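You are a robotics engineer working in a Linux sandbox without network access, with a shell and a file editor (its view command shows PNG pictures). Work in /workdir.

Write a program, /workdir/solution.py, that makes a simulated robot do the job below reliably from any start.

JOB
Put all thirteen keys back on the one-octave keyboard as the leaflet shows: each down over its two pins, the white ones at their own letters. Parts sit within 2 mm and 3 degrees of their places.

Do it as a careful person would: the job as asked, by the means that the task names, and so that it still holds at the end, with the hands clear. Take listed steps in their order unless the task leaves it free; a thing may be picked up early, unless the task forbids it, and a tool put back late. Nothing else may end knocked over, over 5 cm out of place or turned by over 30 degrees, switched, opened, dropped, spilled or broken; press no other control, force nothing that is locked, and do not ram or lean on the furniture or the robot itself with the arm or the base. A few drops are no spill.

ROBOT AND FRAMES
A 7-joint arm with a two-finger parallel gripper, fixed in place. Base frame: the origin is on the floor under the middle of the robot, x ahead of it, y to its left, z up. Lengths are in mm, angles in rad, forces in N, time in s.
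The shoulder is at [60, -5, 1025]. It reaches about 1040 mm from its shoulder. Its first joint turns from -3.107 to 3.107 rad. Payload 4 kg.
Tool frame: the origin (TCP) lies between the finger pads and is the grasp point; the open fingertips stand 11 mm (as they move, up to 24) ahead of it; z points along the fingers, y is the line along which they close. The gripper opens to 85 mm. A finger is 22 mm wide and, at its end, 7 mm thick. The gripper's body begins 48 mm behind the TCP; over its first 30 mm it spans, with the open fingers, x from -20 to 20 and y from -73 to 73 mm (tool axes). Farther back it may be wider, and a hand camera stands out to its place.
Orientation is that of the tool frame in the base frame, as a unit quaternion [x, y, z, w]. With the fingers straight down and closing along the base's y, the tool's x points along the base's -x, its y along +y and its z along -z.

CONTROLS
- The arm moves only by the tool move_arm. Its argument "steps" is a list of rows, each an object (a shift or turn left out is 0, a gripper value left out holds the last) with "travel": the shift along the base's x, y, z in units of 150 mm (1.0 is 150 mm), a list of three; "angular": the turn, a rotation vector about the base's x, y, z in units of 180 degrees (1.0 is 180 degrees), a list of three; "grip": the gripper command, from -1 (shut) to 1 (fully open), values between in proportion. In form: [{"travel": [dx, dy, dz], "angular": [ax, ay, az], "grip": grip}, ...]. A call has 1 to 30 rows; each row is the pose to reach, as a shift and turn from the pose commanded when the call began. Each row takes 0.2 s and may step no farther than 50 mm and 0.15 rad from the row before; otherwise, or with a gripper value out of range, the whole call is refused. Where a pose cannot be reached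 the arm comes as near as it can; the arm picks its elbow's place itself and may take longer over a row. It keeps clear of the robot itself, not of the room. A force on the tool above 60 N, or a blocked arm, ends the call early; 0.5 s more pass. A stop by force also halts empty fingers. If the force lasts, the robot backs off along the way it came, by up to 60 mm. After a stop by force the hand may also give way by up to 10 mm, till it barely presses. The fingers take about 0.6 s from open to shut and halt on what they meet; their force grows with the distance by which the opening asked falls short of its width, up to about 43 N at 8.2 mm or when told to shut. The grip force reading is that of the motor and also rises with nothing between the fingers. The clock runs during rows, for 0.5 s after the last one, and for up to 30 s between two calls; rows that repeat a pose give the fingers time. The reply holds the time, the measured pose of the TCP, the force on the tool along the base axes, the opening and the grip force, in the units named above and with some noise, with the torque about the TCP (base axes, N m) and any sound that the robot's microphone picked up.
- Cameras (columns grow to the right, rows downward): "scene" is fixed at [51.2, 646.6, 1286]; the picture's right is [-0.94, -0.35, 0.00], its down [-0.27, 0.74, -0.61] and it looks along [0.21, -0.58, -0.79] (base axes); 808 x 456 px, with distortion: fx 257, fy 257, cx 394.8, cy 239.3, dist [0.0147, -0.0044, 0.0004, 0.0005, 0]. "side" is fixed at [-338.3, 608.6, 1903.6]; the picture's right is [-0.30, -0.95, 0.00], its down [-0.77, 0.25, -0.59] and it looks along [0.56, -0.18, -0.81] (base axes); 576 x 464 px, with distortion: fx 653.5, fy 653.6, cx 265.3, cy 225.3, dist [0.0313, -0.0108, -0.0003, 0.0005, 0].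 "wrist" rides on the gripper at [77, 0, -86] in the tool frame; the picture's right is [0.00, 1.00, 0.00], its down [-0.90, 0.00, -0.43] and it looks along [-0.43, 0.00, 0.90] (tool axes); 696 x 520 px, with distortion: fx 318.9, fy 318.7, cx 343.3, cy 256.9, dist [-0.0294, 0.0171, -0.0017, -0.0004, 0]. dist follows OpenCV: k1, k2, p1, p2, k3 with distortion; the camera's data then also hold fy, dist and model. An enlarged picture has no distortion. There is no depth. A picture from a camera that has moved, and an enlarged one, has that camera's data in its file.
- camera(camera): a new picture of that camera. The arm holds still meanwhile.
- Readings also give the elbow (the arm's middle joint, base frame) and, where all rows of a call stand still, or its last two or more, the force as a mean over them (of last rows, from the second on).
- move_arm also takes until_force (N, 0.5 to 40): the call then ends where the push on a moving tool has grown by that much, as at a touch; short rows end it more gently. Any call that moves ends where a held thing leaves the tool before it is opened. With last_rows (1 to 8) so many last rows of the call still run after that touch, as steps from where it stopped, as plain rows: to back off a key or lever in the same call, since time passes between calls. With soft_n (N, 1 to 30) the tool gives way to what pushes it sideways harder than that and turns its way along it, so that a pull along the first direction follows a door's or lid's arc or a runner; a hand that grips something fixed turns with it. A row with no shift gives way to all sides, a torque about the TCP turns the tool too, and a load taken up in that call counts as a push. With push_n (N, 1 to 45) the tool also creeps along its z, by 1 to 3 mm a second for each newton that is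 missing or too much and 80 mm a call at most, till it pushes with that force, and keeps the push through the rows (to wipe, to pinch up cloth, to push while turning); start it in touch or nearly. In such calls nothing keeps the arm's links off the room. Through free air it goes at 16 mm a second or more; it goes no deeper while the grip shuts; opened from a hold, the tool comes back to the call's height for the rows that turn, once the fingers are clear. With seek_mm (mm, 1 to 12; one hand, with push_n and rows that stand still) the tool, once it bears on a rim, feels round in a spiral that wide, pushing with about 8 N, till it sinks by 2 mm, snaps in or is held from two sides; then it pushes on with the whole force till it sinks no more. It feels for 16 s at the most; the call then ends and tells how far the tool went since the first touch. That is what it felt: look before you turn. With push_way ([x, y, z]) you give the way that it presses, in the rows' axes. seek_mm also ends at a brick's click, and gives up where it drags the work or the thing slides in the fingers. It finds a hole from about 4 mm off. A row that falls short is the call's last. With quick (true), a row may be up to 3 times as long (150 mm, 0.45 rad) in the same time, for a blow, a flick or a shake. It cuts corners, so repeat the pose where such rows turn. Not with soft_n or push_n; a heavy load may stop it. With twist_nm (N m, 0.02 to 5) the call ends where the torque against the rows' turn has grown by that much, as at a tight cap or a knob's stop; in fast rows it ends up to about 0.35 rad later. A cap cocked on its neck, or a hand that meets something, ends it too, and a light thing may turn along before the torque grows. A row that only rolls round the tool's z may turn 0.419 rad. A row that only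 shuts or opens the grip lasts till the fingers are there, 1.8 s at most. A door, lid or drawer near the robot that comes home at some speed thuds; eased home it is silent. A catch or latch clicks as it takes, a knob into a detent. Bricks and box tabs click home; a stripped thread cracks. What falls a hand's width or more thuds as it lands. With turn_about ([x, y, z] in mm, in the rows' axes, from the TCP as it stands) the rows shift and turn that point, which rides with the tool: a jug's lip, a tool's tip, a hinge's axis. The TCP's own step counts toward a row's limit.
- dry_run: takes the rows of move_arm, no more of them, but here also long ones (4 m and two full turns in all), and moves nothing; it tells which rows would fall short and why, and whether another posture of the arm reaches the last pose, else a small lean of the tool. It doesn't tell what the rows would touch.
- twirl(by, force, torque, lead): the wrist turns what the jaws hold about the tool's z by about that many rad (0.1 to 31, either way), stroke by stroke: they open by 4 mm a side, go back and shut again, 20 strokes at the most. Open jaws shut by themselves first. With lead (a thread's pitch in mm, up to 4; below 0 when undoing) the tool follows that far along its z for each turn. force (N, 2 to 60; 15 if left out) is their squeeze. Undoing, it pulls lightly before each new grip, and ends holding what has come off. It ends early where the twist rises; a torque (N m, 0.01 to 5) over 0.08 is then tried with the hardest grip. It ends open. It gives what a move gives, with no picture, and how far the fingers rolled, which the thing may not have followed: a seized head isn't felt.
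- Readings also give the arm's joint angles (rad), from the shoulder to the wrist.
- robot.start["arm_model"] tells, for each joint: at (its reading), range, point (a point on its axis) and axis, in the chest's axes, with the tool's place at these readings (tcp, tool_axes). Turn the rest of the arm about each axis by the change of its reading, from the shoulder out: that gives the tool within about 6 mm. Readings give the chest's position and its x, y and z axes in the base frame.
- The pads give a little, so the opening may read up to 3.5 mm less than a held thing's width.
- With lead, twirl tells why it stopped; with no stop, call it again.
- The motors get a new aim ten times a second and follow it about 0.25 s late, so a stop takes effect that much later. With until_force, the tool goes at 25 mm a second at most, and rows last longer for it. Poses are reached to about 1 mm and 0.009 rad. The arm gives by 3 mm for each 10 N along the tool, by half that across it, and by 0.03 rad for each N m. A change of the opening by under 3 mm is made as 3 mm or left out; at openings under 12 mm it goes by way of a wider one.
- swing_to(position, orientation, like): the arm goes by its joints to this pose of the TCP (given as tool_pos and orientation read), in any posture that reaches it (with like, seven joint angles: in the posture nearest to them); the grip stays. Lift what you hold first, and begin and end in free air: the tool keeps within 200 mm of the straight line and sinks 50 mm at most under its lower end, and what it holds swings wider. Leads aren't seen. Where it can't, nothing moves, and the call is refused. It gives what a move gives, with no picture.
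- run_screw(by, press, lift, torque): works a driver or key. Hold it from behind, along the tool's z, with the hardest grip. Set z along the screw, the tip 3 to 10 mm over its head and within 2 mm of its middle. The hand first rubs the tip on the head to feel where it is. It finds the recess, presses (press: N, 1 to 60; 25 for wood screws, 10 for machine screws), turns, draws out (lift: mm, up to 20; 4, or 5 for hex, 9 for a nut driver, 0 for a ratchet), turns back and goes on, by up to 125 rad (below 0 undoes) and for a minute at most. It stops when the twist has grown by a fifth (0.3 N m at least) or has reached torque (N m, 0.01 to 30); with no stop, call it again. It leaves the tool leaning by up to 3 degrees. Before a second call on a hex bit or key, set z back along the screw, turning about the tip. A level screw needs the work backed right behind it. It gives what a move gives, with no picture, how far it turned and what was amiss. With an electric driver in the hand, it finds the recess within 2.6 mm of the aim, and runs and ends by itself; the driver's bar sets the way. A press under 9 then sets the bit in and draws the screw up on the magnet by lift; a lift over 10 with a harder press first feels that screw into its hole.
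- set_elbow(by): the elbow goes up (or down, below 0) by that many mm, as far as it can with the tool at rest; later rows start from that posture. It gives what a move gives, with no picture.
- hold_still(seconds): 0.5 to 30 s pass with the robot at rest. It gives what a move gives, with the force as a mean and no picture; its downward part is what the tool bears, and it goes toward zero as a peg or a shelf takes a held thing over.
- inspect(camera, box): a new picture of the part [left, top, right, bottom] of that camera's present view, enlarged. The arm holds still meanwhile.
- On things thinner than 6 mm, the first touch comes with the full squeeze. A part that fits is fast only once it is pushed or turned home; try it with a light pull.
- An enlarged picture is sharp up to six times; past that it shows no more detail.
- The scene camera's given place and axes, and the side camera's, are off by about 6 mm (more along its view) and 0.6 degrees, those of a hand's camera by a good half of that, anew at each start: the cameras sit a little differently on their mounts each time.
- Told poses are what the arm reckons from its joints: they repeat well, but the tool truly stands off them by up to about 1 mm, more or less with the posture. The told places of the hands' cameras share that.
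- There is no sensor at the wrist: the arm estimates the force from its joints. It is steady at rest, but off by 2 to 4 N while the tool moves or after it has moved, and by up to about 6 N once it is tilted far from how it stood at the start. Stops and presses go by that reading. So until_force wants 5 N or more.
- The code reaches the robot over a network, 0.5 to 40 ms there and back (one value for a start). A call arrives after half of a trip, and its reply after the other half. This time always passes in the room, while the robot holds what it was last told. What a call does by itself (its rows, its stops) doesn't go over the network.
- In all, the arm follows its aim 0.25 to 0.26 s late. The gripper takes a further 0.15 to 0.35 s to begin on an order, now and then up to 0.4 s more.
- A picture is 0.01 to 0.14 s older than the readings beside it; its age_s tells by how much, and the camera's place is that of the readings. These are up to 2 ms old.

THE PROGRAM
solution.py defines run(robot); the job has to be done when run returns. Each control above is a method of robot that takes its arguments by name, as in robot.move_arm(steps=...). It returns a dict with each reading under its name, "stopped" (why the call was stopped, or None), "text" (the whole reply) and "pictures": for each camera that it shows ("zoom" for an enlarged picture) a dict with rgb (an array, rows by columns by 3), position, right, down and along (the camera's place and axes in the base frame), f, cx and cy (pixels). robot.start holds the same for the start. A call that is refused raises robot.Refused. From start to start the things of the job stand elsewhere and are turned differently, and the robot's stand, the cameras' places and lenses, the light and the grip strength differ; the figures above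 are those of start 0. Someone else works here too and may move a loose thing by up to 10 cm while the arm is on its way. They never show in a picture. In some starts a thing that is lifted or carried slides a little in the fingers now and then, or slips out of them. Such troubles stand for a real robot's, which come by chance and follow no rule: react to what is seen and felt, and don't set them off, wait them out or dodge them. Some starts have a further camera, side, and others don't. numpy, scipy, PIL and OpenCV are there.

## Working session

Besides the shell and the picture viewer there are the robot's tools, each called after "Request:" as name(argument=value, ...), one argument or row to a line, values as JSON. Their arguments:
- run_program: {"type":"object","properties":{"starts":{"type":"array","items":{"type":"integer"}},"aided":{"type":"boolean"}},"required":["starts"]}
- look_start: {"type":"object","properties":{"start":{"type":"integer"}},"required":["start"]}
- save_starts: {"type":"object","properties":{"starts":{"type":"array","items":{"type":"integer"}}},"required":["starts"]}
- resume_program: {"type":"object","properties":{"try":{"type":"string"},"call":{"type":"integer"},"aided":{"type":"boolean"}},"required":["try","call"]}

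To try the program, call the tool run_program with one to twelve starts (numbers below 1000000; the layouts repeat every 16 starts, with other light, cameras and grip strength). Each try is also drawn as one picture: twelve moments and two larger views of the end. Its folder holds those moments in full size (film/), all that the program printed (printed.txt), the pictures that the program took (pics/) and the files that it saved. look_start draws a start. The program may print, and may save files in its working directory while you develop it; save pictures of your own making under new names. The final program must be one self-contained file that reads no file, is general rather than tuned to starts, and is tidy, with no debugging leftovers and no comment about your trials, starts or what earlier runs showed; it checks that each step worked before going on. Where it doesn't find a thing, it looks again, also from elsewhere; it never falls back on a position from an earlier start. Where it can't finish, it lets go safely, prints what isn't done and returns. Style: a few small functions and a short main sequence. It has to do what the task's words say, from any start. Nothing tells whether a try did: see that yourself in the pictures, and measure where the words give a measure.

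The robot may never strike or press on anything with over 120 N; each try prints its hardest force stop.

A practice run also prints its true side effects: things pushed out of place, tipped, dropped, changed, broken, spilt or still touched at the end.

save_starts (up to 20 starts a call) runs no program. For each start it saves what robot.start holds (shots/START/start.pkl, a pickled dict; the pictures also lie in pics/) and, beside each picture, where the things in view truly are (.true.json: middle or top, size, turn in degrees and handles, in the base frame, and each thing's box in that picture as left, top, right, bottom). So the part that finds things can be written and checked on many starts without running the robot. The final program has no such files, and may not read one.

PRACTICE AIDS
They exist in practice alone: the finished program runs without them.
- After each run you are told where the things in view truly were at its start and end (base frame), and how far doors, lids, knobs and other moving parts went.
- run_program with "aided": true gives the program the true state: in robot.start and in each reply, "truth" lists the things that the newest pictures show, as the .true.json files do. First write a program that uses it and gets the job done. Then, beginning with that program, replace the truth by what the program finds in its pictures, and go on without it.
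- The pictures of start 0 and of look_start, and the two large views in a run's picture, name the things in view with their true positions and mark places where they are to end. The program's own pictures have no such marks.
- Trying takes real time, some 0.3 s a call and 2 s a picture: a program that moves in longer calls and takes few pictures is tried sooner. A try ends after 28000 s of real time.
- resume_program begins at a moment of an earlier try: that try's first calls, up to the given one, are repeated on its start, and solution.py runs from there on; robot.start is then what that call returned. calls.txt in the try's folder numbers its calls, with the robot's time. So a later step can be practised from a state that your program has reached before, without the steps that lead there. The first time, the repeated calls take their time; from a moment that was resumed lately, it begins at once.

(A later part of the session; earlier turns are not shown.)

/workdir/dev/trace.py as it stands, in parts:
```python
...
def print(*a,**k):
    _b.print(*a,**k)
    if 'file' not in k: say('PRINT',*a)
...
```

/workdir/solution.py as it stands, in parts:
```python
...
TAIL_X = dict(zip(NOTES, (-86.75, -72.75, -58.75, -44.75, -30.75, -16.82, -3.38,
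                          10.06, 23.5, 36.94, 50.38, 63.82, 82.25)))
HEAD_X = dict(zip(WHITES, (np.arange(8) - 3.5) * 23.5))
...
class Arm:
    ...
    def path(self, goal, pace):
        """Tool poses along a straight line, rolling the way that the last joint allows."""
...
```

Request:
run_program(
  starts=[9016,9017,9018,9019,9020,9021,9022,9023],
  aided=false,
)

```text
start 9016: the program ran to its end; ended at 471 s after 405 calls; force stops 0; side effects: none; picture: runs/037_start9016/film.png
truly, at the start (base frame, mm): keyboard chassis middle [458.0, 341.0, 764.0], turned -45.0 degrees; white key middle [556.0, 126.0, 755.0], turned -45.0 degrees; white key middle [243.0, 438.0, 755.0], turned -45.0 degrees; white key middle [630.0, 52.0, 755.0], turned -45.0 degrees; white key middle [139.0, 540.0, 754.0], turned -159.0 degrees; white key middle [280.0, 401.0, 755.0], turned -45.0 degrees; white key middle [593.0, 89.0, 755.0], turned -45.0 degrees; white key middle [207.0, 475.0, 755.0], turned -45.0 degrees; white key middle [519.0, 162.0, 755.0], turned -45.0 degrees; black key middle [259.0, 622.0, 761.0], turned 30.0 degrees; black key middle [342.0, 550.0, 761.0], turned -45.0 degrees; black key middle [385.0, 507.0, 761.0], turned -45.0 degrees; black key middle [603.0, 269.0, 761.0], turned -36.0 degrees; black key middle [666.0, 208.0, 761.0], turned 79.0 degrees; work mat middle [446.0, 328.0, 743.0], turned -45.0 degrees
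truly, at the end (base frame, mm): keyboard chassis middle [458.0, 341.0, 764.0], turned -45.0 degrees; white key middle [387.0, 386.0, 775.0], turned -45.0 degrees; white key middle [404.0, 369.0, 775.0], turned -45.0 degrees; white key middle [421.0, 352.0, 775.0], turned -45.0 degrees; white key middle [437.0, 336.0, 775.0], turned -45.0 degrees; white key middle [453.0, 320.0, 775.0], turned -45.0 degrees; white key middle [470.0, 303.0, 775.0], turned -45.0 degrees; white key middle [487.0, 286.0, 775.0], turned -45.0 degrees; white key middle [504.0, 270.0, 775.0], turned -45.0 degrees; black key middle [500.0, 311.0, 781.0], turned -45.0 degrees; black key middle [462.0, 348.0, 781.0], turned -45.0 degrees; black key middle [432.0, 378.0, 781.0], turned -45.0 degrees; black key middle [412.0, 398.0, 781.0], turned -45.0 degrees; black key middle [481.0, 330.0, 781.0], turned -45.0 degrees; work mat middle [446.0, 328.0, 743.0], turned -45.0 degrees; leaflet middle [656.0, 553.0, 873.0], turned -52.0 degrees
All thirteen keys are in their seats.

start 9017: the program ran to its end; ended at 503 s after 414 calls; force stops 0; side effects: none; picture: runs/037_start9017/film.png
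truly, at the start (base frame, mm): keyboard chassis middle [482.0, 414.0, 764.0], turned -142.0 degrees; white key middle [593.0, 238.0, 755.0], turned -45.0 degrees; white key middle [280.0, 550.0, 755.0], turned -45.0 degrees; white key middle [666.0, 164.0, 755.0], turned -45.0 degrees; white key middle [206.0, 624.0, 755.0], turned -45.0 degrees; white key middle [317.0, 513.0, 755.0], turned -45.0 degrees; white key middle [629.0, 201.0, 755.0], turned -45.0 degrees; white key middle [243.0, 587.0, 755.0], turned -45.0 degrees; white key middle [556.0, 274.0, 755.0], turned -45.0 degrees; black key middle [289.0, 739.0, 761.0], turned -86.0 degrees; black key middle [379.0, 662.0, 761.0], turned -45.0 degrees; black key middle [421.0, 619.0, 761.0], turned -45.0 degrees; black key middle [672.0, 368.0, 761.0], turned -45.0 degrees; black key middle [718.0, 322.0, 761.0], turned -45.0 degrees; work mat middle [482.0, 440.0, 743.0], turned -45.0 degrees
truly, at the end (base frame, mm): keyboard chassis middle [482.0, 414.0, 764.0], turned -142.0 degrees; white key middle [535.0, 479.0, 775.0], turned -142.0 degrees; white key middle [517.0, 464.0, 775.0], turned -142.0 degrees; white key middle [498.0, 450.0, 775.0], turned -142.0 degrees; white key middle [480.0, 435.0, 775.0], turned -142.0 degrees; white key middle [461.0, 421.0, 775.0], turned -142.0 degrees; white key middle [443.0, 406.0, 775.0], turned -142.0 degrees; white key middle [425.0, 392.0, 775.0], turned -142.0 degrees; white key middle [406.0, 377.0, 775.0], turned -142.0 degrees; black key middle [446.0, 376.0, 781.0], turned -142.0 degrees; black key middle [468.0, 393.0, 781.0], turned -142.0 degrees; black key middle [522.0, 435.0, 781.0], turned -142.0 degrees; black key middle [544.0, 452.0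, 781.0], turned -142.0 degrees; black key middle [489.0, 409.0, 781.0], turned -142.0 degrees; work mat middle [482.0, 440.0, 743.0], turned -45.0 degrees; leaflet middle [656.0, 672.0, 873.0], turned -45.0 degrees
All thirteen keys are in their seats.

start 9018: the program ran to its end; ended at 469 s after 403 calls; force stops 0; side effects: none; picture: runs/037_start9018/film.png
truly, at the start (base frame, mm): keyboard chassis middle [530.0, 417.0, 764.0], turned -45.0 degrees; white key middle [628.0, 202.0, 755.0], turned -45.0 degrees; white key middle [315.0, 515.0, 755.0], turned -45.0 degrees; white key middle [739.0, 107.0, 755.0], turned -162.0 degrees; white key middle [242.0, 588.0, 755.0], turned -45.0 degrees; white key middle [352.0, 478.0, 755.0], turned -45.0 degrees; white key middle [665.0, 165.0, 755.0], turned -45.0 degrees; white key middle [279.0, 552.0, 755.0], turned -45.0 degrees; white key middle [591.0, 239.0, 755.0], turned -45.0 degrees; black key middle [372.0, 669.0, 761.0], turned -45.0 degrees; black key middle [414.0, 626.0, 761.0], turned -45.0 degrees; black key middle [457.0, 584.0, 761.0], turned -45.0 degrees; black key middle [708.0, 333.0, 761.0], turned -45.0 degrees; black key middle [754.0, 287.0, 761.0], turned -45.0 degrees
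truly, at the end (base frame, mm): keyboard chassis middle [530.0, 417.0, 764.0], turned -45.0 degrees; white key middle [459.0, 463.0, 775.0], turned -45.0 degrees; white key middle [476.0, 446.0, 775.0], turned -45.0 degrees; white key middle [493.0, 429.0, 775.0], turned -45.0 degrees; white key middle [509.0, 413.0, 775.0], turned -45.0 degrees; white key middle [526.0, 397.0, 775.0], turned -45.0 degrees; white key middle [542.0, 380.0, 775.0], turned -45.0 degrees; white key middle [559.0, 363.0, 775.0], turned -45.0 degrees; white key middle [576.0, 347.0, 775.0], turned -45.0 degrees; black key middle [572.0, 388.0, 781.0], turned -45.0 degrees; black key middle [534.0, 426.0, 781.0], turned -45.0 degrees; black key middle [485.0, 475.0, 781.0], turned -45.0 degrees; black key middle [504.0, 455.0, 781.0], turned -45.0 degrees; black key middle [553.0, 407.0, 781.0], turned -45.0 degrees; work mat middle [518.0, 404.0, 743.0], turned -45.0 degrees; leaflet middle [726.0, 636.0, 873.0], turned -47.0 degrees
All thirteen keys are in their seats.

start 9019: the program ran to its end; ended at 503 s after 432 calls; force stops 0; side effects: none; picture: runs/037_start9019/film.png
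truly, at the start (base frame, mm): keyboard chassis middle [390.0, 350.0, 764.0], turned 20.0 degrees; white key middle [522.0, 167.0, 755.0], turned -45.0 degrees; white key middle [209.0, 479.0, 755.0], turned -45.0 degrees; white key middle [595.0, 20.0, 754.0], turned -128.0 degrees; white key middle [136.0, 553.0, 755.0], turned -45.0 degrees; white key middle [246.0, 443.0, 755.0], turned -45.0 degrees; white key middle [559.0, 130.0, 755.0], turned -45.0 degrees; white key middle [173.0, 516.0, 755.0], turned -45.0 degrees; white key middle [485.0, 204.0, 755.0], turned -45.0 degrees; black key middle [234.0, 647.0, 761.0], turned -21.0 degrees; black key middle [308.0, 591.0, 761.0], turned -45.0 degrees; black key middle [351.0, 549.0, 761.0], turned -45.0 degrees; black key middle [602.0, 298.0, 761.0], turned -45.0 degrees; black key middle [648.0, 252.0, 761.0], turned -45.0 degrees
truly, at the end (base frame, mm): keyboard chassis middle [390.0, 350.0, 764.0], turned 20.0 degrees; white key middle [319.0, 304.0, 775.0], turned 21.0 degrees; white key middle [341.0, 312.0, 775.0], turned 21.0 degrees; white key middle [364.0, 320.0, 775.0], turned 20.0 degrees; white key middle [385.0, 329.0, 775.0], turned 21.0 degrees; white key middle [408.0, 337.0, 775.0], turned 20.0 degrees; white key middle [429.0, 345.0, 775.0], turned 21.0 degrees; white key middle [452.0, 354.0, 775.0], turned 21.0 degrees; white key middle [474.0, 361.0, 775.0], turned 21.0 degrees; black key middle [435.0, 375.0, 781.0], turned 21.0 degrees; black key middle [410.0, 365.0, 781.0], turned 21.0 degrees; black key middle [385.0, 356.0, 781.0], turned 20.0 degrees; black key middle [319.0, 332.0, 781.0], turned 21.0 degrees; black key middle [346.0, 341.0, 781.0], turned 21.0 degrees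; work mat middle [412.0, 369.0, 743.0], turned -45.0 degrees; leaflet middle [603.0, 604.0, 873.0], turned -37.0 degrees
E: it slipped out of the fingers
All thirteen keys are in their seats.

start 9020: the program ran to its end; ended at 464 s after 400 calls; force stops 0; side effects: none; picture: runs/037_start9020/film.png
truly, at the start (base frame, mm): keyboard chassis middle [519.0, 416.0, 764.0], turned -45.0 degrees; white key middle [617.0, 201.0, 755.0], turned -45.0 degrees; white key middle [304.0, 512.0, 755.0], turned -45.0 degrees; white key middle [691.0, 128.0, 755.0], turned -45.0 degrees; white key middle [202.0, 600.0, 755.0], turned 133.0 degrees; white key middle [341.0, 476.0, 755.0], turned -45.0 degrees; white key middle [654.0, 164.0, 755.0], turned -45.0 degrees; white key middle [267.0, 549.0, 755.0], turned -45.0 degrees; white key middle [580.0, 238.0, 755.0], turned -45.0 degrees; black key middle [360.0, 667.0, 761.0], turned -45.0 degrees; black key middle [402.0, 624.0, 761.0], turned -45.0 degrees; black key middle [445.0, 582.0, 761.0], turned -45.0 degrees; black key middle [697.0, 332.0, 761.0], turned -45.0 degrees; black key middle [743.0, 286.0, 761.0], turned -45.0 degrees; work mat middle [506.0, 403.0, 743.0], turned -45.0 degrees
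truly, at the end (base frame, mm): keyboard chassis middle [519.0, 416.0, 764.0], turned -45.0 degrees; white key middle [447.0, 461.0, 775.0], turned -45.0 degrees; white key middle [464.0, 445.0, 775.0], turned -45.0 degrees; white key middle [481.0, 427.0, 775.0], turned -45.0 degrees; white key middle [497.0, 411.0, 775.0], turned -45.0 degrees; white key middle [514.0, 395.0, 775.0], turned -45.0 degrees; white key middle [531.0, 378.0, 775.0], turned -45.0 degrees; white key middle [548.0, 362.0, 775.0], turned -45.0 degrees; white key middle [565.0, 345.0, 775.0], turned -45.0 degrees; black key middle [560.0, 386.0, 781.0], turned -45.0 degrees; black key middle [523.0, 424.0, 781.0], turned -45.0 degrees; black key middle [473.0, 472.0, 781.0], turned -45.0 degrees; black key middle [493.0, 453.0, 781.0], turned -45.0 degrees; black key middle [541.0, 405.0, 781.0], turned -45.0 degrees; work mat middle [506.0, 403.0, 743.0], turned -45.0 degrees; leaflet middle [695.0, 642.0, 873.0], turned -40.0 degrees
All thirteen keys are in their seats.

start 9021: the program ran to its end; ended at 479 s after 412 calls; force stops 0; side effects: none; picture: runs/037_start9021/film.png
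truly, at the start (base frame, mm): keyboard chassis middle [378.0, 346.0, 764.0], turned -45.0 degrees; white key middle [477.0, 131.0, 755.0], turned -45.0 degrees; white key middle [163.0, 443.0, 755.0], turned -45.0 degrees; white key middle [564.0, 4.0, 754.0], turned -138.0 degrees; white key middle [89.0, 516.0, 755.0], turned -45.0 degrees; white key middle [200.0, 406.0, 755.0], turned -45.0 degrees; white key middle [514.0, 95.0, 755.0], turned -45.0 degrees; white key middle [126.0, 479.0, 755.0], turned -45.0 degrees; white key middle [440.0, 168.0, 755.0], turned -45.0 degrees; black key middle [219.0, 597.0, 761.0], turned -45.0 degrees; black key middle [262.0, 555.0, 761.0], turned -45.0 degrees; black key middle [304.0, 513.0, 761.0], turned -45.0 degrees; black key middle [556.0, 262.0, 761.0], turned -45.0 degrees; black key middle [602.0, 217.0, 761.0], turned -45.0 degrees
truly, at the end (base frame, mm): keyboard chassis middle [378.0, 346.0, 764.0], turned -45.0 degrees; white key middle [307.0, 391.0, 775.0], turned -45.0 degrees; white key middle [324.0, 375.0, 775.0], turned -45.0 degrees; white key middle [341.0, 358.0, 775.0], turned -45.0 degrees; white key middle [357.0, 342.0, 775.0], turned -45.0 degrees; white key middle [374.0, 325.0, 775.0], turned -45.0 degrees; white key middle [390.0, 309.0, 775.0], turned -45.0 degrees; white key middle [407.0, 292.0, 775.0], turned -45.0 degrees; white key middle [424.0, 275.0, 775.0], turned -45.0 degrees; black key middle [419.0, 316.0, 781.0], turned -45.0 degrees; black key middle [381.0, 354.0, 781.0], turned -45.0 degrees; black key middle [332.0, 403.0, 781.0], turned -45.0 degrees; black key middle [353.0, 383.0, 781.0], turned -45.0 degrees; black key middle [401.0, 335.0, 781.0], turned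 -45.0 degrees; work mat middle [366.0, 333.0, 743.0], turned -45.0 degrees; leaflet middle [614.0, 505.0, 873.0], turned -44.0 degrees
All thirteen keys are in their seats.

start 9022: the program ran to its end; ended at 492 s after 407 calls; force stops 0; side effects: none; picture: runs/037_start9022/film.png
truly, at the start (base frame, mm): keyboard chassis middle [358.0, 365.0, 764.0], turned 44.0 degrees; white key middle [522.0, 167.0, 755.0], turned -45.0 degrees; white key middle [209.0, 479.0, 755.0], turned -45.0 degrees; white key middle [633.0, 59.0, 754.0], turned -112.0 degrees; white key middle [103.0, 535.0, 755.0], turned 149.0 degrees; white key middle [246.0, 443.0, 755.0], turned -45.0 degrees; white key middle [559.0, 130.0, 755.0], turned -45.0 degrees; white key middle [173.0, 516.0, 755.0], turned -45.0 degrees; white key middle [485.0, 204.0, 755.0], turned -45.0 degrees; black key middle [227.0, 664.0, 761.0], turned 57.0 degrees; black key middle [308.0, 591.0, 761.0], turned -45.0 degrees; black key middle [351.0, 549.0, 761.0], turned -45.0 degrees; black key middle [562.0, 309.0, 761.0], turned -112.0 degrees; black key middle [648.0, 252.0, 761.0], turned -45.0 degrees
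truly, at the end (base frame, mm): keyboard chassis middle [358.0, 365.0, 764.0], turned 44.0 degrees; white key middle [311.0, 294.0, 775.0], turned 45.0 degrees; white key middle [328.0, 311.0, 775.0], turned 45.0 degrees; white key middle [346.0, 327.0, 775.0], turned 44.0 degrees; white key middle [362.0, 344.0, 775.0], turned 45.0 degrees; white key middle [378.0, 360.0, 775.0], turned 45.0 degrees; white key middle [395.0, 376.0, 775.0], turned 45.0 degrees; white key middle [413.0, 393.0, 775.0], turned 45.0 degrees; white key middle [429.0, 410.0, 775.0], turned 44.0 degrees; black key middle [388.0, 406.0, 781.0], turned 44.0 degrees; black key middle [350.0, 368.0, 781.0], turned 44.0 degrees; black key middle [301.0, 320.0, 781.0], turned 44.0 degrees; black key middle [320.0, 339.0, 781.0], turned 44.0 degrees; black key middle [369.0, 387.0, 781.0], turned 44.0 degrees; work mat middle [412.0, 369.0, 743.0], turned -45.0 degrees; leaflet middle [631.0, 559.0, 873.0], turned -50.0 degrees
All thirteen keys are in their seats.

start 9023: the program ran to its end; ended at 506 s after 428 calls; force stops 0; side effects: none; picture: runs/037_start9023/film.png
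truly, at the start (base frame, mm): keyboard chassis middle [530.0, 346.0, 764.0], turned -45.0 degrees; white key middle [628.0, 132.0, 755.0], turned -45.0 degrees; white key middle [315.0, 444.0, 755.0], turned -45.0 degrees; white key middle [713.0, 27.0, 756.0], turned -9.0 degrees; white key middle [151.0, 562.0, 749.0], turned -19.0 degrees; white key middle [352.0, 407.0, 755.0], turned -45.0 degrees; white key middle [665.0, 95.0, 755.0], turned -45.0 degrees; white key middle [279.0, 481.0, 755.0], turned -45.0 degrees; white key middle [591.0, 168.0, 755.0], turned -45.0 degrees; black key middle [372.0, 598.0, 761.0], turned -45.0 degrees; black key middle [414.0, 556.0, 761.0], turned -45.0 degrees; black key middle [457.0, 513.0, 761.0], turned -45.0 degrees; black key middle [708.0, 262.0, 761.0], turned -45.0 degrees; black key middle [754.0, 216.0, 761.0], turned -45.0 degrees; work mat middle [518.0, 334.0, 743.0], turned -45.0 degrees
truly, at the end (base frame, mm): keyboard chassis middle [530.0, 347.0, 764.0], turned -45.0 degrees; white key middle [459.0, 392.0, 775.0], turned -45.0 degrees; white key middle [476.0, 375.0, 775.0], turned -45.0 degrees; white key middle [493.0, 359.0, 775.0], turned -45.0 degrees; white key middle [509.0, 342.0, 775.0], turned -45.0 degrees; white key middle [525.0, 326.0, 775.0], turned -45.0 degrees; white key middle [542.0, 309.0, 775.0], turned -45.0 degrees; white key middle [559.0, 292.0, 775.0], turned -45.0 degrees; white key middle [576.0, 276.0, 775.0], turned -45.0 degrees; black key middle [572.0, 317.0, 781.0], turned -45.0 degrees; black key middle [534.0, 355.0, 781.0], turned -45.0 degrees; black key middle [485.0, 404.0, 781.0], turned -45.0 degrees; black key middle [504.0, 384.0, 781.0], turned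 -45.0 degrees; black key middle [553.0, 336.0, 781.0], turned -45.0 degrees; work mat middle [518.0, 334.0, 743.0], turned -45.0 degrees; leaflet middle [719.0, 542.0, 873.0], turned -48.0 degrees
All thirteen keys are in their seats.
```

View /workdir/runs/037_start9019/film.png

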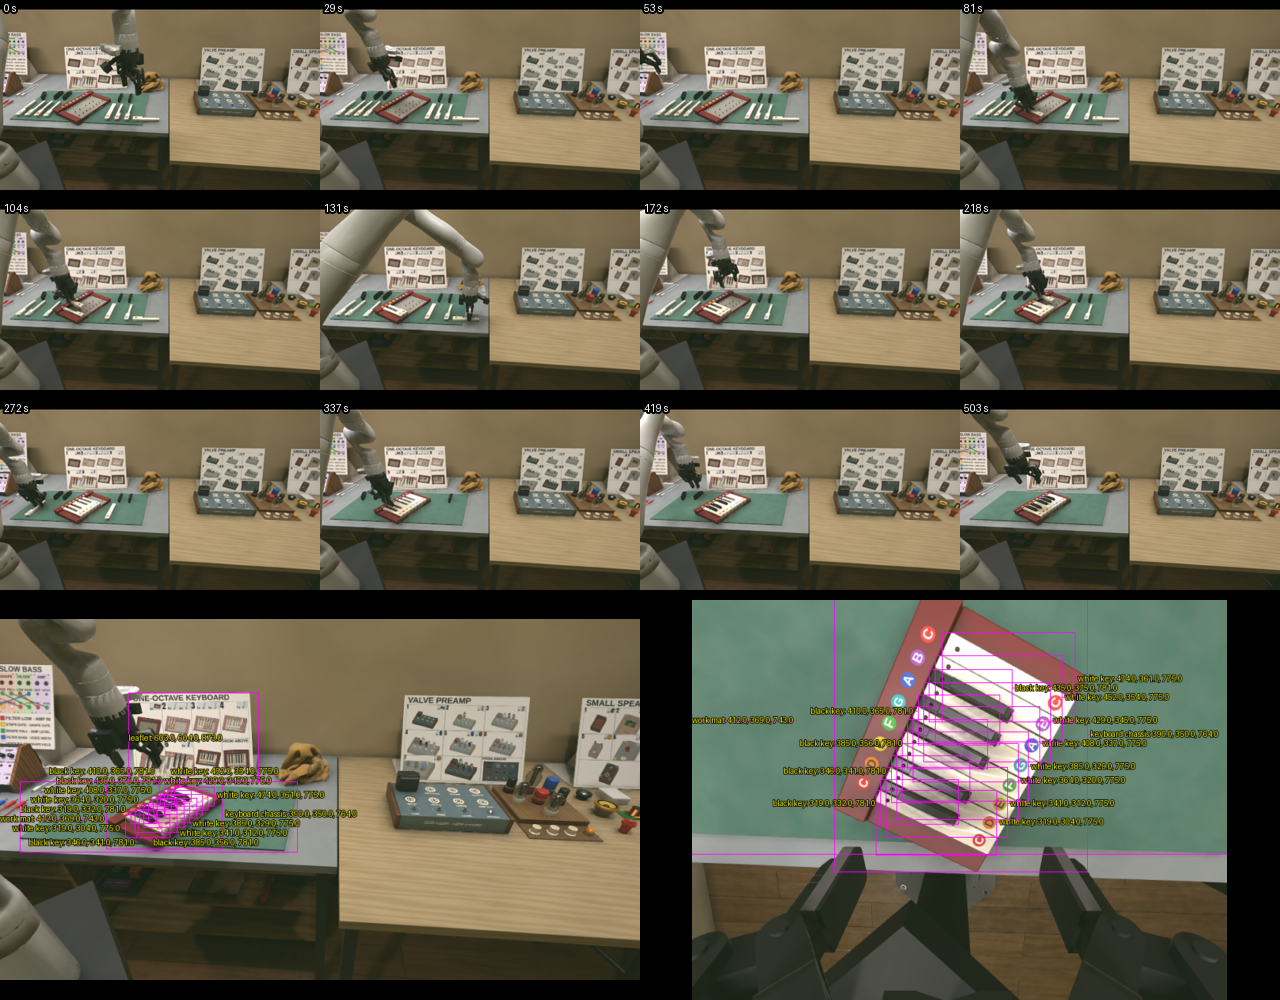

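Request:
run_program(
  starts=[12000,12017,12034,12051,12068,12085,12102,12119],
  aided=false,
)

```text
start 12000: the program ran to its end; ended at 491 s after 426 calls; force stops 0; side effects: none; picture: runs/038_start12000/film.png
truly, at the start (base frame, mm): keyboard chassis middle [530.0, 417.0, 764.0], turned -45.0 degrees; white key middle [628.0, 202.0, 755.0], turned -45.0 degrees; white key middle [315.0, 515.0, 755.0], turned -45.0 degrees; white key middle [710.0, 88.0, 755.0], turned -31.0 degrees; white key middle [197.0, 666.0, 752.0], turned 48.0 degrees; white key middle [352.0, 478.0, 755.0], turned -45.0 degrees; white key middle [665.0, 165.0, 755.0], turned -45.0 degrees; white key middle [279.0, 552.0, 755.0], turned -45.0 degrees; white key middle [591.0, 239.0, 755.0], turned -45.0 degrees; black key middle [372.0, 669.0, 761.0], turned -45.0 degrees; black key middle [414.0, 626.0, 761.0], turned -45.0 degrees; black key middle [457.0, 584.0, 761.0], turned -45.0 degrees; black key middle [708.0, 333.0, 761.0], turned -45.0 degrees; black key middle [754.0, 287.0, 761.0], turned -45.0 degrees; work mat middle [518.0, 404.0, 743.0], turned -45.0 degrees; leaflet middle [700.0, 648.0, 873.0], turned -54.0 degrees
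truly, at the end (base frame, mm): keyboard chassis middle [530.0, 417.0, 764.0], turned -45.0 degrees; white key middle [459.0, 463.0, 775.0], turned -45.0 degrees; white key middle [476.0, 446.0, 775.0], turned -45.0 degrees; white key middle [493.0, 430.0, 775.0], turned -45.0 degrees; white key middle [509.0, 413.0, 775.0], turned -45.0 degrees; white key middle [525.0, 396.0, 775.0], turned -45.0 degrees; white key middle [542.0, 380.0, 775.0], turned -45.0 degrees; white key middle [559.0, 363.0, 775.0], turned -45.0 degrees; white key middle [576.0, 346.0, 775.0], turned -45.0 degrees; black key middle [571.0, 387.0, 781.0], turned -45.0 degrees; black key middle [533.0, 425.0, 781.0], turned -45.0 degrees; black key middle [485.0, 475.0, 781.0], turned -45.0 degrees; black key middle [504.0, 455.0, 781.0], turned -45.0 degrees; black key middle [553.0, 406.0, 781.0], turned -45.0 degrees; work mat middle [518.0, 404.0, 743.0], turned -45.0 degrees; leaflet middle [700.0, 648.0, 873.0], turned -54.0 degrees
high C: the fingers did not close on it as planned
high C: it is no longer where it was seen
All thirteen keys are in their seats.

start 12017: the program ran to its end; ended at 537 s after 442 calls; force stops 0; side effects: none; picture: runs/038_start12017/film.png
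truly, at the start (base frame, mm): keyboard chassis middle [475.0, 470.0, 764.0], turned 56.0 degrees; white key middle [557.0, 273.0, 755.0], turned -45.0 degrees; white key middle [245.0, 585.0, 755.0], turned -45.0 degrees; white key middle [631.0, 199.0, 755.0], turned -45.0 degrees; white key middle [171.0, 659.0, 755.0], turned -45.0 degrees; white key middle [281.0, 549.0, 755.0], turned -45.0 degrees; white key middle [594.0, 236.0, 755.0], turned -45.0 degrees; white key middle [208.0, 622.0, 755.0], turned -45.0 degrees; white key middle [520.0, 310.0, 755.0], turned -45.0 degrees; black key middle [301.0, 740.0, 761.0], turned -45.0 degrees; black key middle [344.0, 697.0, 761.0], turned -45.0 degrees; black key middle [386.0, 655.0, 761.0], turned -45.0 degrees; black key middle [637.0, 404.0, 761.0], turned -45.0 degrees; black key middle [683.0, 358.0, 761.0], turned -45.0 degrees
truly, at the end (base frame, mm): keyboard chassis middle [475.0, 470.0, 764.0], turned 56.0 degrees; white key middle [444.0, 392.0, 775.0], turned 56.0 degrees; white key middle [457.0, 411.0, 775.0], turned 56.0 degrees; white key middle [470.0, 431.0, 775.0], turned 56.0 degrees; white key middle [483.0, 450.0, 775.0], turned 56.0 degrees; white key middle [497.0, 470.0, 775.0], turned 56.0 degrees; white key middle [509.0, 489.0, 775.0], turned 56.0 degrees; white key middle [523.0, 509.0, 775.0], turned 56.0 degrees; white key middle [536.0, 529.0, 775.0], turned 56.0 degrees; black key middle [496.0, 517.0, 781.0], turned 56.0 degrees; black key middle [466.0, 472.0, 781.0], turned 56.0 degrees; black key middle [443.0, 438.0, 781.0], turned 56.0 degrees; black key middle [427.0, 415.0, 781.0], turned 56.0 degrees; black key middle [481.0, 495.0, 781.0], turned 56.0 degrees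; work mat middle [447.0, 475.0, 743.0], turned -45.0 degrees; leaflet middle [628.0, 713.0, 873.0], turned -46.0 degrees
All thirteen keys are in their seats.

start 12034: the program ran to its end; ended at 623 s after 502 calls; force stops 0; side effects: none; picture: runs/038_start12034/film.png
truly, at the start (base frame, mm): keyboard chassis middle [495.0, 453.0, 764.0], turned -45.0 degrees; white key middle [593.0, 238.0, 755.0], turned -45.0 degrees; white key middle [280.0, 550.0, 755.0], turned -45.0 degrees; white key middle [666.0, 164.0, 755.0], turned -45.0 degrees; white key middle [181.0, 718.0, 752.0], turned 23.0 degrees; white key middle [317.0, 513.0, 755.0], turned -45.0 degrees; white key middle [629.0, 201.0, 755.0], turned -45.0 degrees; white key middle [243.0, 587.0, 755.0], turned -45.0 degrees; white key middle [556.0, 274.0, 755.0], turned -45.0 degrees; black key middle [337.0, 704.0, 761.0], turned -45.0 degrees; black key middle [379.0, 662.0, 761.0], turned -45.0 degrees; black key middle [421.0, 619.0, 761.0], turned -45.0 degrees; black key middle [672.0, 368.0, 761.0], turned -45.0 degrees; black key middle [718.0, 322.0, 761.0], turned -45.0 degrees; work mat middle [482.0, 440.0, 743.0], turned -45.0 degrees
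truly, at the end (base frame, mm): keyboard chassis middle [495.0, 453.0, 764.0], turned -45.0 degrees; white key middle [424.0, 498.0, 775.0], turned -45.0 degrees; white key middle [440.0, 481.0, 775.0], turned -45.0 degrees; white key middle [458.0, 465.0, 775.0], turned -45.0 degrees; white key middle [474.0, 448.0, 775.0], turned -45.0 degrees; white key middle [490.0, 432.0, 775.0], turned -45.0 degrees; white key middle [507.0, 416.0, 775.0], turned -45.0 degrees; white key middle [524.0, 398.0, 775.0], turned -45.0 degrees; white key middle [541.0, 382.0, 775.0], turned -45.0 degrees; black key middle [536.0, 423.0, 781.0], turned -45.0 degrees; black key middle [498.0, 461.0, 781.0], turned -45.0 degrees; black key middle [449.0, 510.0, 781.0], turned -45.0 degrees; black key middle [469.0, 490.0, 781.0], turned -45.0 degrees; black key middle [517.0, 442.0, 781.0], turned -45.0 degrees; work mat middle [482.0, 440.0, 743.0], turned -45.0 degrees; leaflet middle [656.0, 669.0, 873.0], turned -49.0 degrees
F: it slipped out of the fingers
All thirteen keys are in their seats.

start 12051: the program ran to its end; ended at 704 s after 565 calls; force stops 0; side effects: none; picture: runs/038_start12051/film.png
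truly, at the start (base frame, mm): keyboard chassis middle [404.0, 386.0, 764.0], turned -46.0 degrees; white key middle [499.0, 170.0, 755.0], turned -46.0 degrees; white key middle [190.0, 486.0, 755.0], turned -46.0 degrees; white key middle [572.0, 95.0, 755.0], turned -46.0 degrees; white key middle [118.0, 708.0, 749.0], turned 107.0 degrees; white key middle [227.0, 448.0, 755.0], turned -46.0 degrees; white key middle [536.0, 132.0, 755.0], turned -46.0 degrees; white key middle [154.0, 523.0, 755.0], turned -46.0 degrees; white key middle [463.0, 207.0, 755.0], turned -46.0 degrees; black key middle [249.0, 639.0, 761.0], turned -46.0 degrees; black key middle [291.0, 596.0, 761.0], turned -46.0 degrees; black key middle [332.0, 553.0, 761.0], turned -46.0 degrees; black key middle [581.0, 299.0, 761.0], turned -46.0 degrees; black key middle [626.0, 253.0, 761.0], turned -46.0 degrees; work mat middle [391.0, 373.0, 743.0], turned -46.0 degrees
truly, at the end (base frame, mm): keyboard chassis middle [404.0, 386.0, 764.0], turned -46.0 degrees; white key middle [334.0, 432.0, 775.0], turned -46.0 degrees; white key middle [350.0, 415.0, 775.0], turned -46.0 degrees; white key middle [367.0, 399.0, 775.0], turned -46.0 degrees; white key middle [382.0, 381.0, 775.0], turned -46.0 degrees; white key middle [399.0, 365.0, 775.0], turned -46.0 degrees; white key middle [416.0, 348.0, 775.0], turned -46.0 degrees; white key middle [432.0, 331.0, 775.0], turned -45.0 degrees; white key middle [449.0, 314.0, 775.0], turned -46.0 degrees; black key middle [445.0, 355.0, 781.0], turned -46.0 degrees; black key middle [408.0, 393.0, 781.0], turned -46.0 degrees; black key middle [359.0, 443.0, 781.0], turned -46.0 degrees; black key middle [378.0, 424.0, 781.0], turned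 -46.0 degrees; black key middle [426.0, 375.0, 781.0], turned -45.0 degrees; work mat middle [391.0, 373.0, 743.0], turned -46.0 degrees; leaflet middle [616.0, 607.0, 873.0], turned -48.0 degrees
F: it slipped out of the fingers
B: the fingers did not close on it as planned
B: it is no longer where it was seen
B: it slipped out of the fingers
F#: it slipped out of the fingers
All thirteen keys are in their seats.

start 12068: the program ran to its end; ended at 520 s after 414 calls; force stops 0; side effects: none; picture: runs/038_start12068/film.png
truly, at the start (base frame, mm): keyboard chassis middle [387.0, 298.0, 764.0], turned -158.0 degrees; white key middle [511.0, 101.0, 755.0], turned -44.0 degrees; white key middle [192.0, 407.0, 755.0], turned -44.0 degrees; white key middle [594.0, -15.0, 755.0], turned -11.0 degrees; white key middle [106.0, 500.0, 755.0], turned -66.0 degrees; white key middle [230.0, 371.0, 755.0], turned -44.0 degrees; white key middle [549.0, 65.0, 755.0], turned -44.0 degrees; white key middle [155.0, 443.0, 755.0], turned -44.0 degrees; white key middle [474.0, 137.0, 755.0], turned -44.0 degrees; black key middle [245.0, 562.0, 761.0], turned -44.0 degrees; black key middle [289.0, 521.0, 761.0], turned -44.0 degrees; black key middle [332.0, 479.0, 761.0], turned -44.0 degrees; black key middle [589.0, 234.0, 761.0], turned -44.0 degrees; black key middle [635.0, 189.0, 761.0], turned -44.0 degrees; work mat middle [397.0, 301.0, 743.0], turned -44.0 degrees; leaflet middle [588.0, 549.0, 873.0], turned -45.0 degrees
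truly, at the end (base frame, mm): keyboard chassis middle [387.0, 298.0, 764.0], turned -158.0 degrees; white key middle [457.0, 345.0, 775.0], turned -158.0 degrees; white key middle [435.0, 336.0, 775.0], turned -158.0 degrees; white key middle [413.0, 328.0, 775.0], turned -158.0 degrees; white key middle [392.0, 318.0, 775.0], turned -158.0 degrees; white key middle [370.0, 311.0, 775.0], turned -158.0 degrees; white key middle [348.0, 302.0, 775.0], turned -158.0 degrees; white key middle [326.0, 293.0, 775.0], turned -158.0 degrees; white key middle [304.0, 284.0, 775.0], turned -158.0 degrees; black key middle [343.0, 272.0, 781.0], turned -159.0 degrees; black key middle [368.0, 282.0, 781.0], turned -159.0 degrees; black key middle [431.0, 307.0, 781.0], turned -159.0 degrees; black key middle [457.0, 317.0, 781.0], turned -158.0 degrees; black key middle [393.0, 291.0, 781.0], turned -159.0 degrees; work mat middle [397.0, 301.0, 743.0], turned -44.0 degrees; leaflet middle [588.0, 549.0, 873.0], turned -45.0 degrees
E: it is no longer where it was seen
All thirteen keys are in their seats.

start 12085: the program ran to its end; ended at 503 s after 420 calls; force stops 0; side effects: none; picture: runs/038_start12085/film.png
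truly, at the start (base frame, mm): keyboard chassis middle [513.0, 372.0, 764.0], turned -128.0 degrees; white key middle [649.0, 171.0, 755.0], turned -45.0 degrees; white key middle [334.0, 481.0, 755.0], turned -45.0 degrees; white key middle [715.0, 40.0, 755.0], turned 8.0 degrees; white key middle [259.0, 554.0, 755.0], turned -45.0 degrees; white key middle [371.0, 444.0, 755.0], turned -45.0 degrees; white key middle [686.0, 134.0, 755.0], turned -45.0 degrees; white key middle [296.0, 517.0, 755.0], turned -45.0 degrees; white key middle [612.0, 207.0, 755.0], turned -45.0 degrees; black key middle [389.0, 635.0, 761.0], turned -45.0 degrees; black key middle [432.0, 593.0, 761.0], turned -45.0 degrees; black key middle [474.0, 551.0, 761.0], turned -45.0 degrees; black key middle [722.0, 305.0, 761.0], turned 72.0 degrees; black key middle [774.0, 257.0, 761.0], turned -45.0 degrees; work mat middle [537.0, 372.0, 743.0], turned -45.0 degrees
truly, at the end (base frame, mm): keyboard chassis middle [513.0, 372.0, 764.0], turned -128.0 degrees; white key middle [548.0, 449.0, 775.0], turned -128.0 degrees; white key middle [534.0, 430.0, 775.0], turned -128.0 degrees; white key middle [520.0, 411.0, 775.0], turned -128.0 degrees; white key middle [506.0, 393.0, 775.0], turned -128.0 degrees; white key middle [491.0, 374.0, 775.0], turned -128.0 degrees; white key middle [477.0, 355.0, 775.0], turned -128.0 degrees; white key middle [462.0, 337.0, 775.0], turned -128.0 degrees; white key middle [448.0, 318.0, 775.0], turned -127.0 degrees; black key middle [504.0, 349.0, 781.0], turned -128.0 degrees; black key middle [546.0, 403.0, 781.0], turned -127.0 degrees; black key middle [563.0, 424.0, 781.0], turned -128.0 degrees; black key middle [521.0, 370.0,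 781.0], turned -128.0 degrees; black key middle [488.0, 327.0, 781.0], turned -128.0 degrees; work mat middle [537.0, 372.0, 743.0], turned -45.0 degrees; leaflet middle [740.0, 620.0, 873.0], turned -50.0 degrees
All thirteen keys are in their seats.

start 12102: the program ran to its end; ended at 672 s after 533 calls; force stops 0; side effects: none; picture: runs/038_start12102/film.png
truly, at the start (base frame, mm): keyboard chassis middle [394.0, 393.0, 764.0], turned 46.0 degrees; white key middle [557.0, 202.0, 755.0], turned -45.0 degrees; white key middle [245.0, 515.0, 755.0], turned -45.0 degrees; white key middle [631.0, 129.0, 755.0], turned -45.0 degrees; white key middle [171.0, 588.0, 755.0], turned -45.0 degrees; white key middle [281.0, 478.0, 755.0], turned -45.0 degrees; white key middle [594.0, 165.0, 755.0], turned -45.0 degrees; white key middle [208.0, 552.0, 755.0], turned -45.0 degrees; white key middle [528.0, 249.0, 755.0], turned -51.0 degrees; black key middle [301.0, 669.0, 761.0], turned -45.0 degrees; black key middle [344.0, 626.0, 761.0], turned -45.0 degrees; black key middle [386.0, 584.0, 761.0], turned -45.0 degrees; black key middle [618.0, 353.0, 761.0], turned -119.0 degrees; black key middle [683.0, 287.0, 761.0], turned -45.0 degrees; work mat middle [447.0, 404.0, 743.0], turned -45.0 degrees
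truly, at the end (base frame, mm): keyboard chassis middle [394.0, 393.0, 764.0], turned 46.0 degrees; white key middle [350.0, 321.0, 775.0], turned 46.0 degrees; white key middle [366.0, 338.0, 775.0], turned 46.0 degrees; white key middle [383.0, 355.0, 775.0], turned 46.0 degrees; white key middle [399.0, 372.0, 775.0], turned 46.0 degrees; white key middle [415.0, 389.0, 775.0], turned 46.0 degrees; white key middle [432.0, 406.0, 775.0], turned 46.0 degrees; white key middle [448.0, 423.0, 775.0], turned 46.0 degrees; white key middle [464.0, 440.0, 775.0], turned 46.0 degrees; black key middle [405.0, 416.0, 781.0], turned 46.0 degrees; black key middle [386.0, 396.0, 781.0], turned 46.0 degrees; black key middle [338.0, 346.0, 781.0], turned 46.0 degrees; black key middle [357.0, 367.0, 781.0], turned 46.0 degrees; black key middle [424.0, 435.0, 781.0], turned 46.0 degrees; work mat middle [447.0, 404.0, 743.0], turned -45.0 degrees; leaflet middle [639.0, 618.0, 873.0], turned -40.0 degrees
E: it slipped out of the fingers
A#: it slipped out of the fingers
All thirteen keys are in their seats.

start 12119: the program ran to its end; ended at 499 s after 416 calls; force stops 0; side effects: none; picture: runs/038_start12119/film.png
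truly, at the start (base frame, mm): keyboard chassis middle [469.0, 472.0, 764.0], turned -131.0 degrees; white key middle [557.0, 273.0, 755.0], turned -45.0 degrees; white key middle [245.0, 585.0, 755.0], turned -45.0 degrees; white key middle [636.0, 144.0, 754.0], turned -57.0 degrees; white key middle [171.0, 659.0, 755.0], turned -45.0 degrees; white key middle [281.0, 549.0, 755.0], turned -45.0 degrees; white key middle [594.0, 236.0, 755.0], turned -45.0 degrees; white key middle [208.0, 622.0, 755.0], turned -45.0 degrees; white key middle [520.0, 310.0, 755.0], turned -45.0 degrees; black key middle [301.0, 740.0, 761.0], turned -45.0 degrees; black key middle [344.0, 697.0, 761.0], turned -45.0 degrees; black key middle [386.0, 655.0, 761.0], turned -45.0 degrees; black key middle [637.0, 404.0, 761.0], turned -45.0 degrees; black key middle [683.0, 358.0, 761.0], turned -45.0 degrees
truly, at the end (base frame, mm): keyboard chassis middle [469.0, 472.0, 764.0], turned -131.0 degrees; white key middle [510.0, 547.0, 775.0], turned -131.0 degrees; white key middle [494.0, 529.0, 775.0], turned -131.0 degrees; white key middle [478.0, 511.0, 775.0], turned -131.0 degrees; white key middle [464.0, 493.0, 775.0], turned -131.0 degrees; white key middle [449.0, 475.0, 775.0], turned -131.0 degrees; white key middle [433.0, 457.0, 775.0], turned -131.0 degrees; white key middle [417.0, 439.0, 775.0], turned -131.0 degrees; white key middle [402.0, 421.0, 775.0], turned -131.0 degrees; black key middle [442.0, 429.0, 781.0], turned -131.0 degrees; black key middle [460.0, 449.0, 781.0], turned -131.0 degrees; black key middle [505.0, 501.0, 781.0], turned -130.0 degrees; black key middle [523.0, 522.0, 781.0], turned -131.0 degrees; black key middle [478.0, 470.0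, 781.0], turned -131.0 degrees; work mat middle [447.0, 475.0, 743.0], turned -45.0 degrees; leaflet middle [646.0, 705.0, 873.0], turned -51.0 degrees
All thirteen keys are in their seats.
```

```bash
cd /workdir; ls runs/038_start12000 runs/038_start12000/film; ls runs/038_start12000/pics | wc -l; ls runs/038_start12000/pics | tail -4; head -c 600 runs/038_start12000/printed.txt; grep -n "" runs/038_start12000/calls.txt | sed -n 190,235p | cut -c1-150
```

```text
runs/038_start12000:
calls.txt
film
film.png
pics
printed.txt
solution.py

runs/038_start12000/film:
00_0s.png
01_29s.png
02_52s.png
03_78s.png
04_101s.png
05_129s.png
06_174s.png
07_217s.png
08_270s.png
09_336s.png
10_416s.png
11_491s.png
286
468_zoom.json
468_zoom.png
469_zoom.json
469_zoom.png
high C: the fingers did not close on it as planned
high C: it is no longer where it was seen
All thirteen keys are in their seats.
190:190 236.9 s hold_still
191:191 236.9 s inspect
192:192 237.0 s inspect
193:193 239.3 s move_arm
194:194 240.3 s hold_still
195:195 240.3 s inspect
196:196 242.7 s move_arm
197:197 243.6 s move_arm
198:198 246.3 s move_arm
199:199 248.1 s move_arm
200:200 249.1 s hold_still
201:201 249.1 s inspect
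202:202 250.2 s move_arm
203:203 252.9 s move_arm
204:204 253.9 s hold_still
205:205 253.9 s inspect
206:206 254.0 s inspect
207:207 255.9 s move_arm
208:208 258.8 s move_arm
209:209 260.3 s move_arm
210:210 262.0 s move_arm
211:211 263.9 s move_arm
212:212 265.4 s move_arm
213:213 266.4 s hold_still
214:214 266.4 s inspect
215:215 266.5 s inspect
216:216 269.1 s move_arm
217:217 270.1 s hold_still
218:218 270.1 s inspect
219:219 272.5 s move_arm
220:220 273.4 s move_arm
221:221 276.1 s move_arm
222:222 277.8 s move_arm
223:223 279.4 s move_arm
224:224 281.1 s move_arm
225:225 283.0 s move_arm
226:226 284.1 s move_arm
227:227 285.1 s hold_still
228:228 285.1 s inspect
229:229 286.5 s move_arm
230:230 288.2 s move_arm
231:231 289.3 s move_arm
232:232 291.0 s move_arm
233:233 292.0 s hold_still
234:234 292.0 s inspect
235:235 292.7 s inspect
```

```bash
cd /workdir; cat > /tmp/m.py <<'E'
import sys,glob,cv2,numpy as np
def pics(run):
    calls=[l.split() for l in open(f'runs/{run}/calls.txt')]
    ins=[int(c[0]) for c in calls if c[-1]=='inspect']
    z=sorted(glob.glob(f'runs/{run}/pics/*_zoom.png'),key=lambda p:int(p.split('/')[-1].split('_')[0]))
    return dict(zip(ins,z)),len(ins),len(z)
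run=sys.argv[1]; d,a,b=pics(run); print(a,b)
ims=[]
for c in [c for c in d if int(sys.argv[2])<=c<=int(sys.argv[3])]:
    im=cv2.resize(cv2.imread(d[c]),(420,314)); cv2.putText(im,str(c),(5,25),0,.8,(0,255,255),2); ims.append(im)
while len(ims)%3: ims.append(ims[0]*0)
cv2.imwrite('/tmp/s.png',np.vstack([np.hstack(ims[i:i+3]) for i in range(0,len(ims),3)]))
E
python3 /tmp/m.py 038_start12000 216 245
cat > /tmp/chk.py <<'E'
import numpy as np,sys
sys.path.insert(0,'/workdir'); sys.dont_write_bytecode=True
import solution as s
D={
9016:"458 341 -45|387 386 404 369 421 352 437 336 453 320 470 303 487 286 504 270 500 311 462 348 432 378 412 398 481 330",
9017:"482 414 -142|535 479 517 464 498 450 480 435 461 421 443 406 425 392 406 377 446 376 468 393 522 435 544 452 489 409",
9018:"530 417 -45|459 463 476 446 493 429 509 413 526 397 542 380 559 363 576 347 572 388 534 426 485 475 504 455 553 407",
9019:"390 350 20.4|319 304 341 312 364 320 385 329 408 337 429 345 452 354 474 361 435 375 410 365 385 356 319 332 346 341",
9020:"519 416 -45|447 461 464 445 481 427 497 411 514 395 531 378 548 362 565 345 560 386 523 424 473 472 493 453 541 405",
9021:"378 346 -45|307 391 324 375 341 358 357 342 374 325 390 309 407 292 424 275 419 316 381 354 332 403 353 383 401 335",
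9022:"358 365 44.4|311 294 328 311 346 327 362 344 378 360 395 376 413 393 429 410 388 406 350 368 301 320 320 339 369 387",
9023:"530 347 -45|459 392 476 375 493 359 509 342 525 326 542 309 559 292 576 276 572 317 534 355 485 404 504 384 553 336",
12000:"530 417 -45|459 463 476 446 493 430 509 413 525 396 542 380 559 363 576 346 571 387 533 425 485 475 504 455 553 406",
12017:"475 470 56|444 392 457 411 470 431 483 450 497 470 509 489 523 509 536 529 496 517 466 472 443 438 427 415 481 495",
12034:"495 453 -45|424 498 440 481 458 465 474 448 490 432 507 416 524 398 541 382 536 423 498 461 449 510 469 490 517 442",
12051:"404 386 -46|334 432 350 415 367 399 382 381 399 365 416 348 432 331 449 314 445 355 408 393 359 443 378 424 426 375",
12068:"387 298 -158|457 345 435 336 413 328 392 318 370 311 348 302 326 293 304 284 343 272 368 282 431 307 457 317 393 291",
12085:"513 372 -128|548 449 534 430 520 411 506 393 491 374 477 355 462 337 448 318 504 349 546 403 563 424 521 370 488 327",
12102:"394 393 46|350 321 366 338 383 355 399 372 415 389 432 406 448 423 464 440 405 416 386 396 338 346 357 367 424 435",
12119:"469 472 -131|510 547 494 529 478 511 464 493 449 475 433 457 417 439 402 421 442 429 460 449 505 501 523 522 478 470"}
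for k,v in D.items():
    c,p=[np.array(x.split(),float) for x in v.split('|')]; a=np.radians(round(c[2])); R=np.array([[np.cos(a),-np.sin(a)],[np.sin(a),np.cos(a)]])
    q=(p.reshape(-1,2)-c[:2])@R; b=q[8:][q[8:,0].argsort()]
    e=np.r_[q[:8]-[(s.HEAD_X[n],-18) for n in s.WHITES], b-[(s.TAIL_X[n],8) for n in s.BLACKS]]
    print(k,'worst %.1f mm'%np.linalg.norm(e,axis=1).max(),'mean',e.mean(0).round(1))
E
python3 /tmp/chk.py
```

```text
140 140
9016 worst 1.4 mm mean [ 0.5 -0.2]
9017 worst 1.4 mm mean [ 0.5 -0. ]
9018 worst 1.2 mm mean [-0.2  0.7]
9019 worst 1.4 mm mean [ 0.3 -0.5]
9020 worst 1.2 mm mean [ 0.  -0.4]
9021 worst 1.0 mm mean [0.1 0.2]
9022 worst 1.1 mm mean [-0.3 -0. ]
9023 worst 0.9 mm mean [0.4 0. ]
12000 worst 1.2 mm mean [-0.1  0.3]
12017 worst 1.2 mm mean [0.2 0.4]
12034 worst 1.1 mm mean [ 0.1 -0.2]
12051 worst 1.3 mm mean [ 0.3 -0.2]
12068 worst 1.4 mm mean [-0.   0.2]
12085 worst 1.8 mm mean [ 0.2 -0.6]
12102 worst 0.8 mm mean [ 0.2 -0.1]
12119 worst 1.3 mm mean [-0.5  0.2]
```

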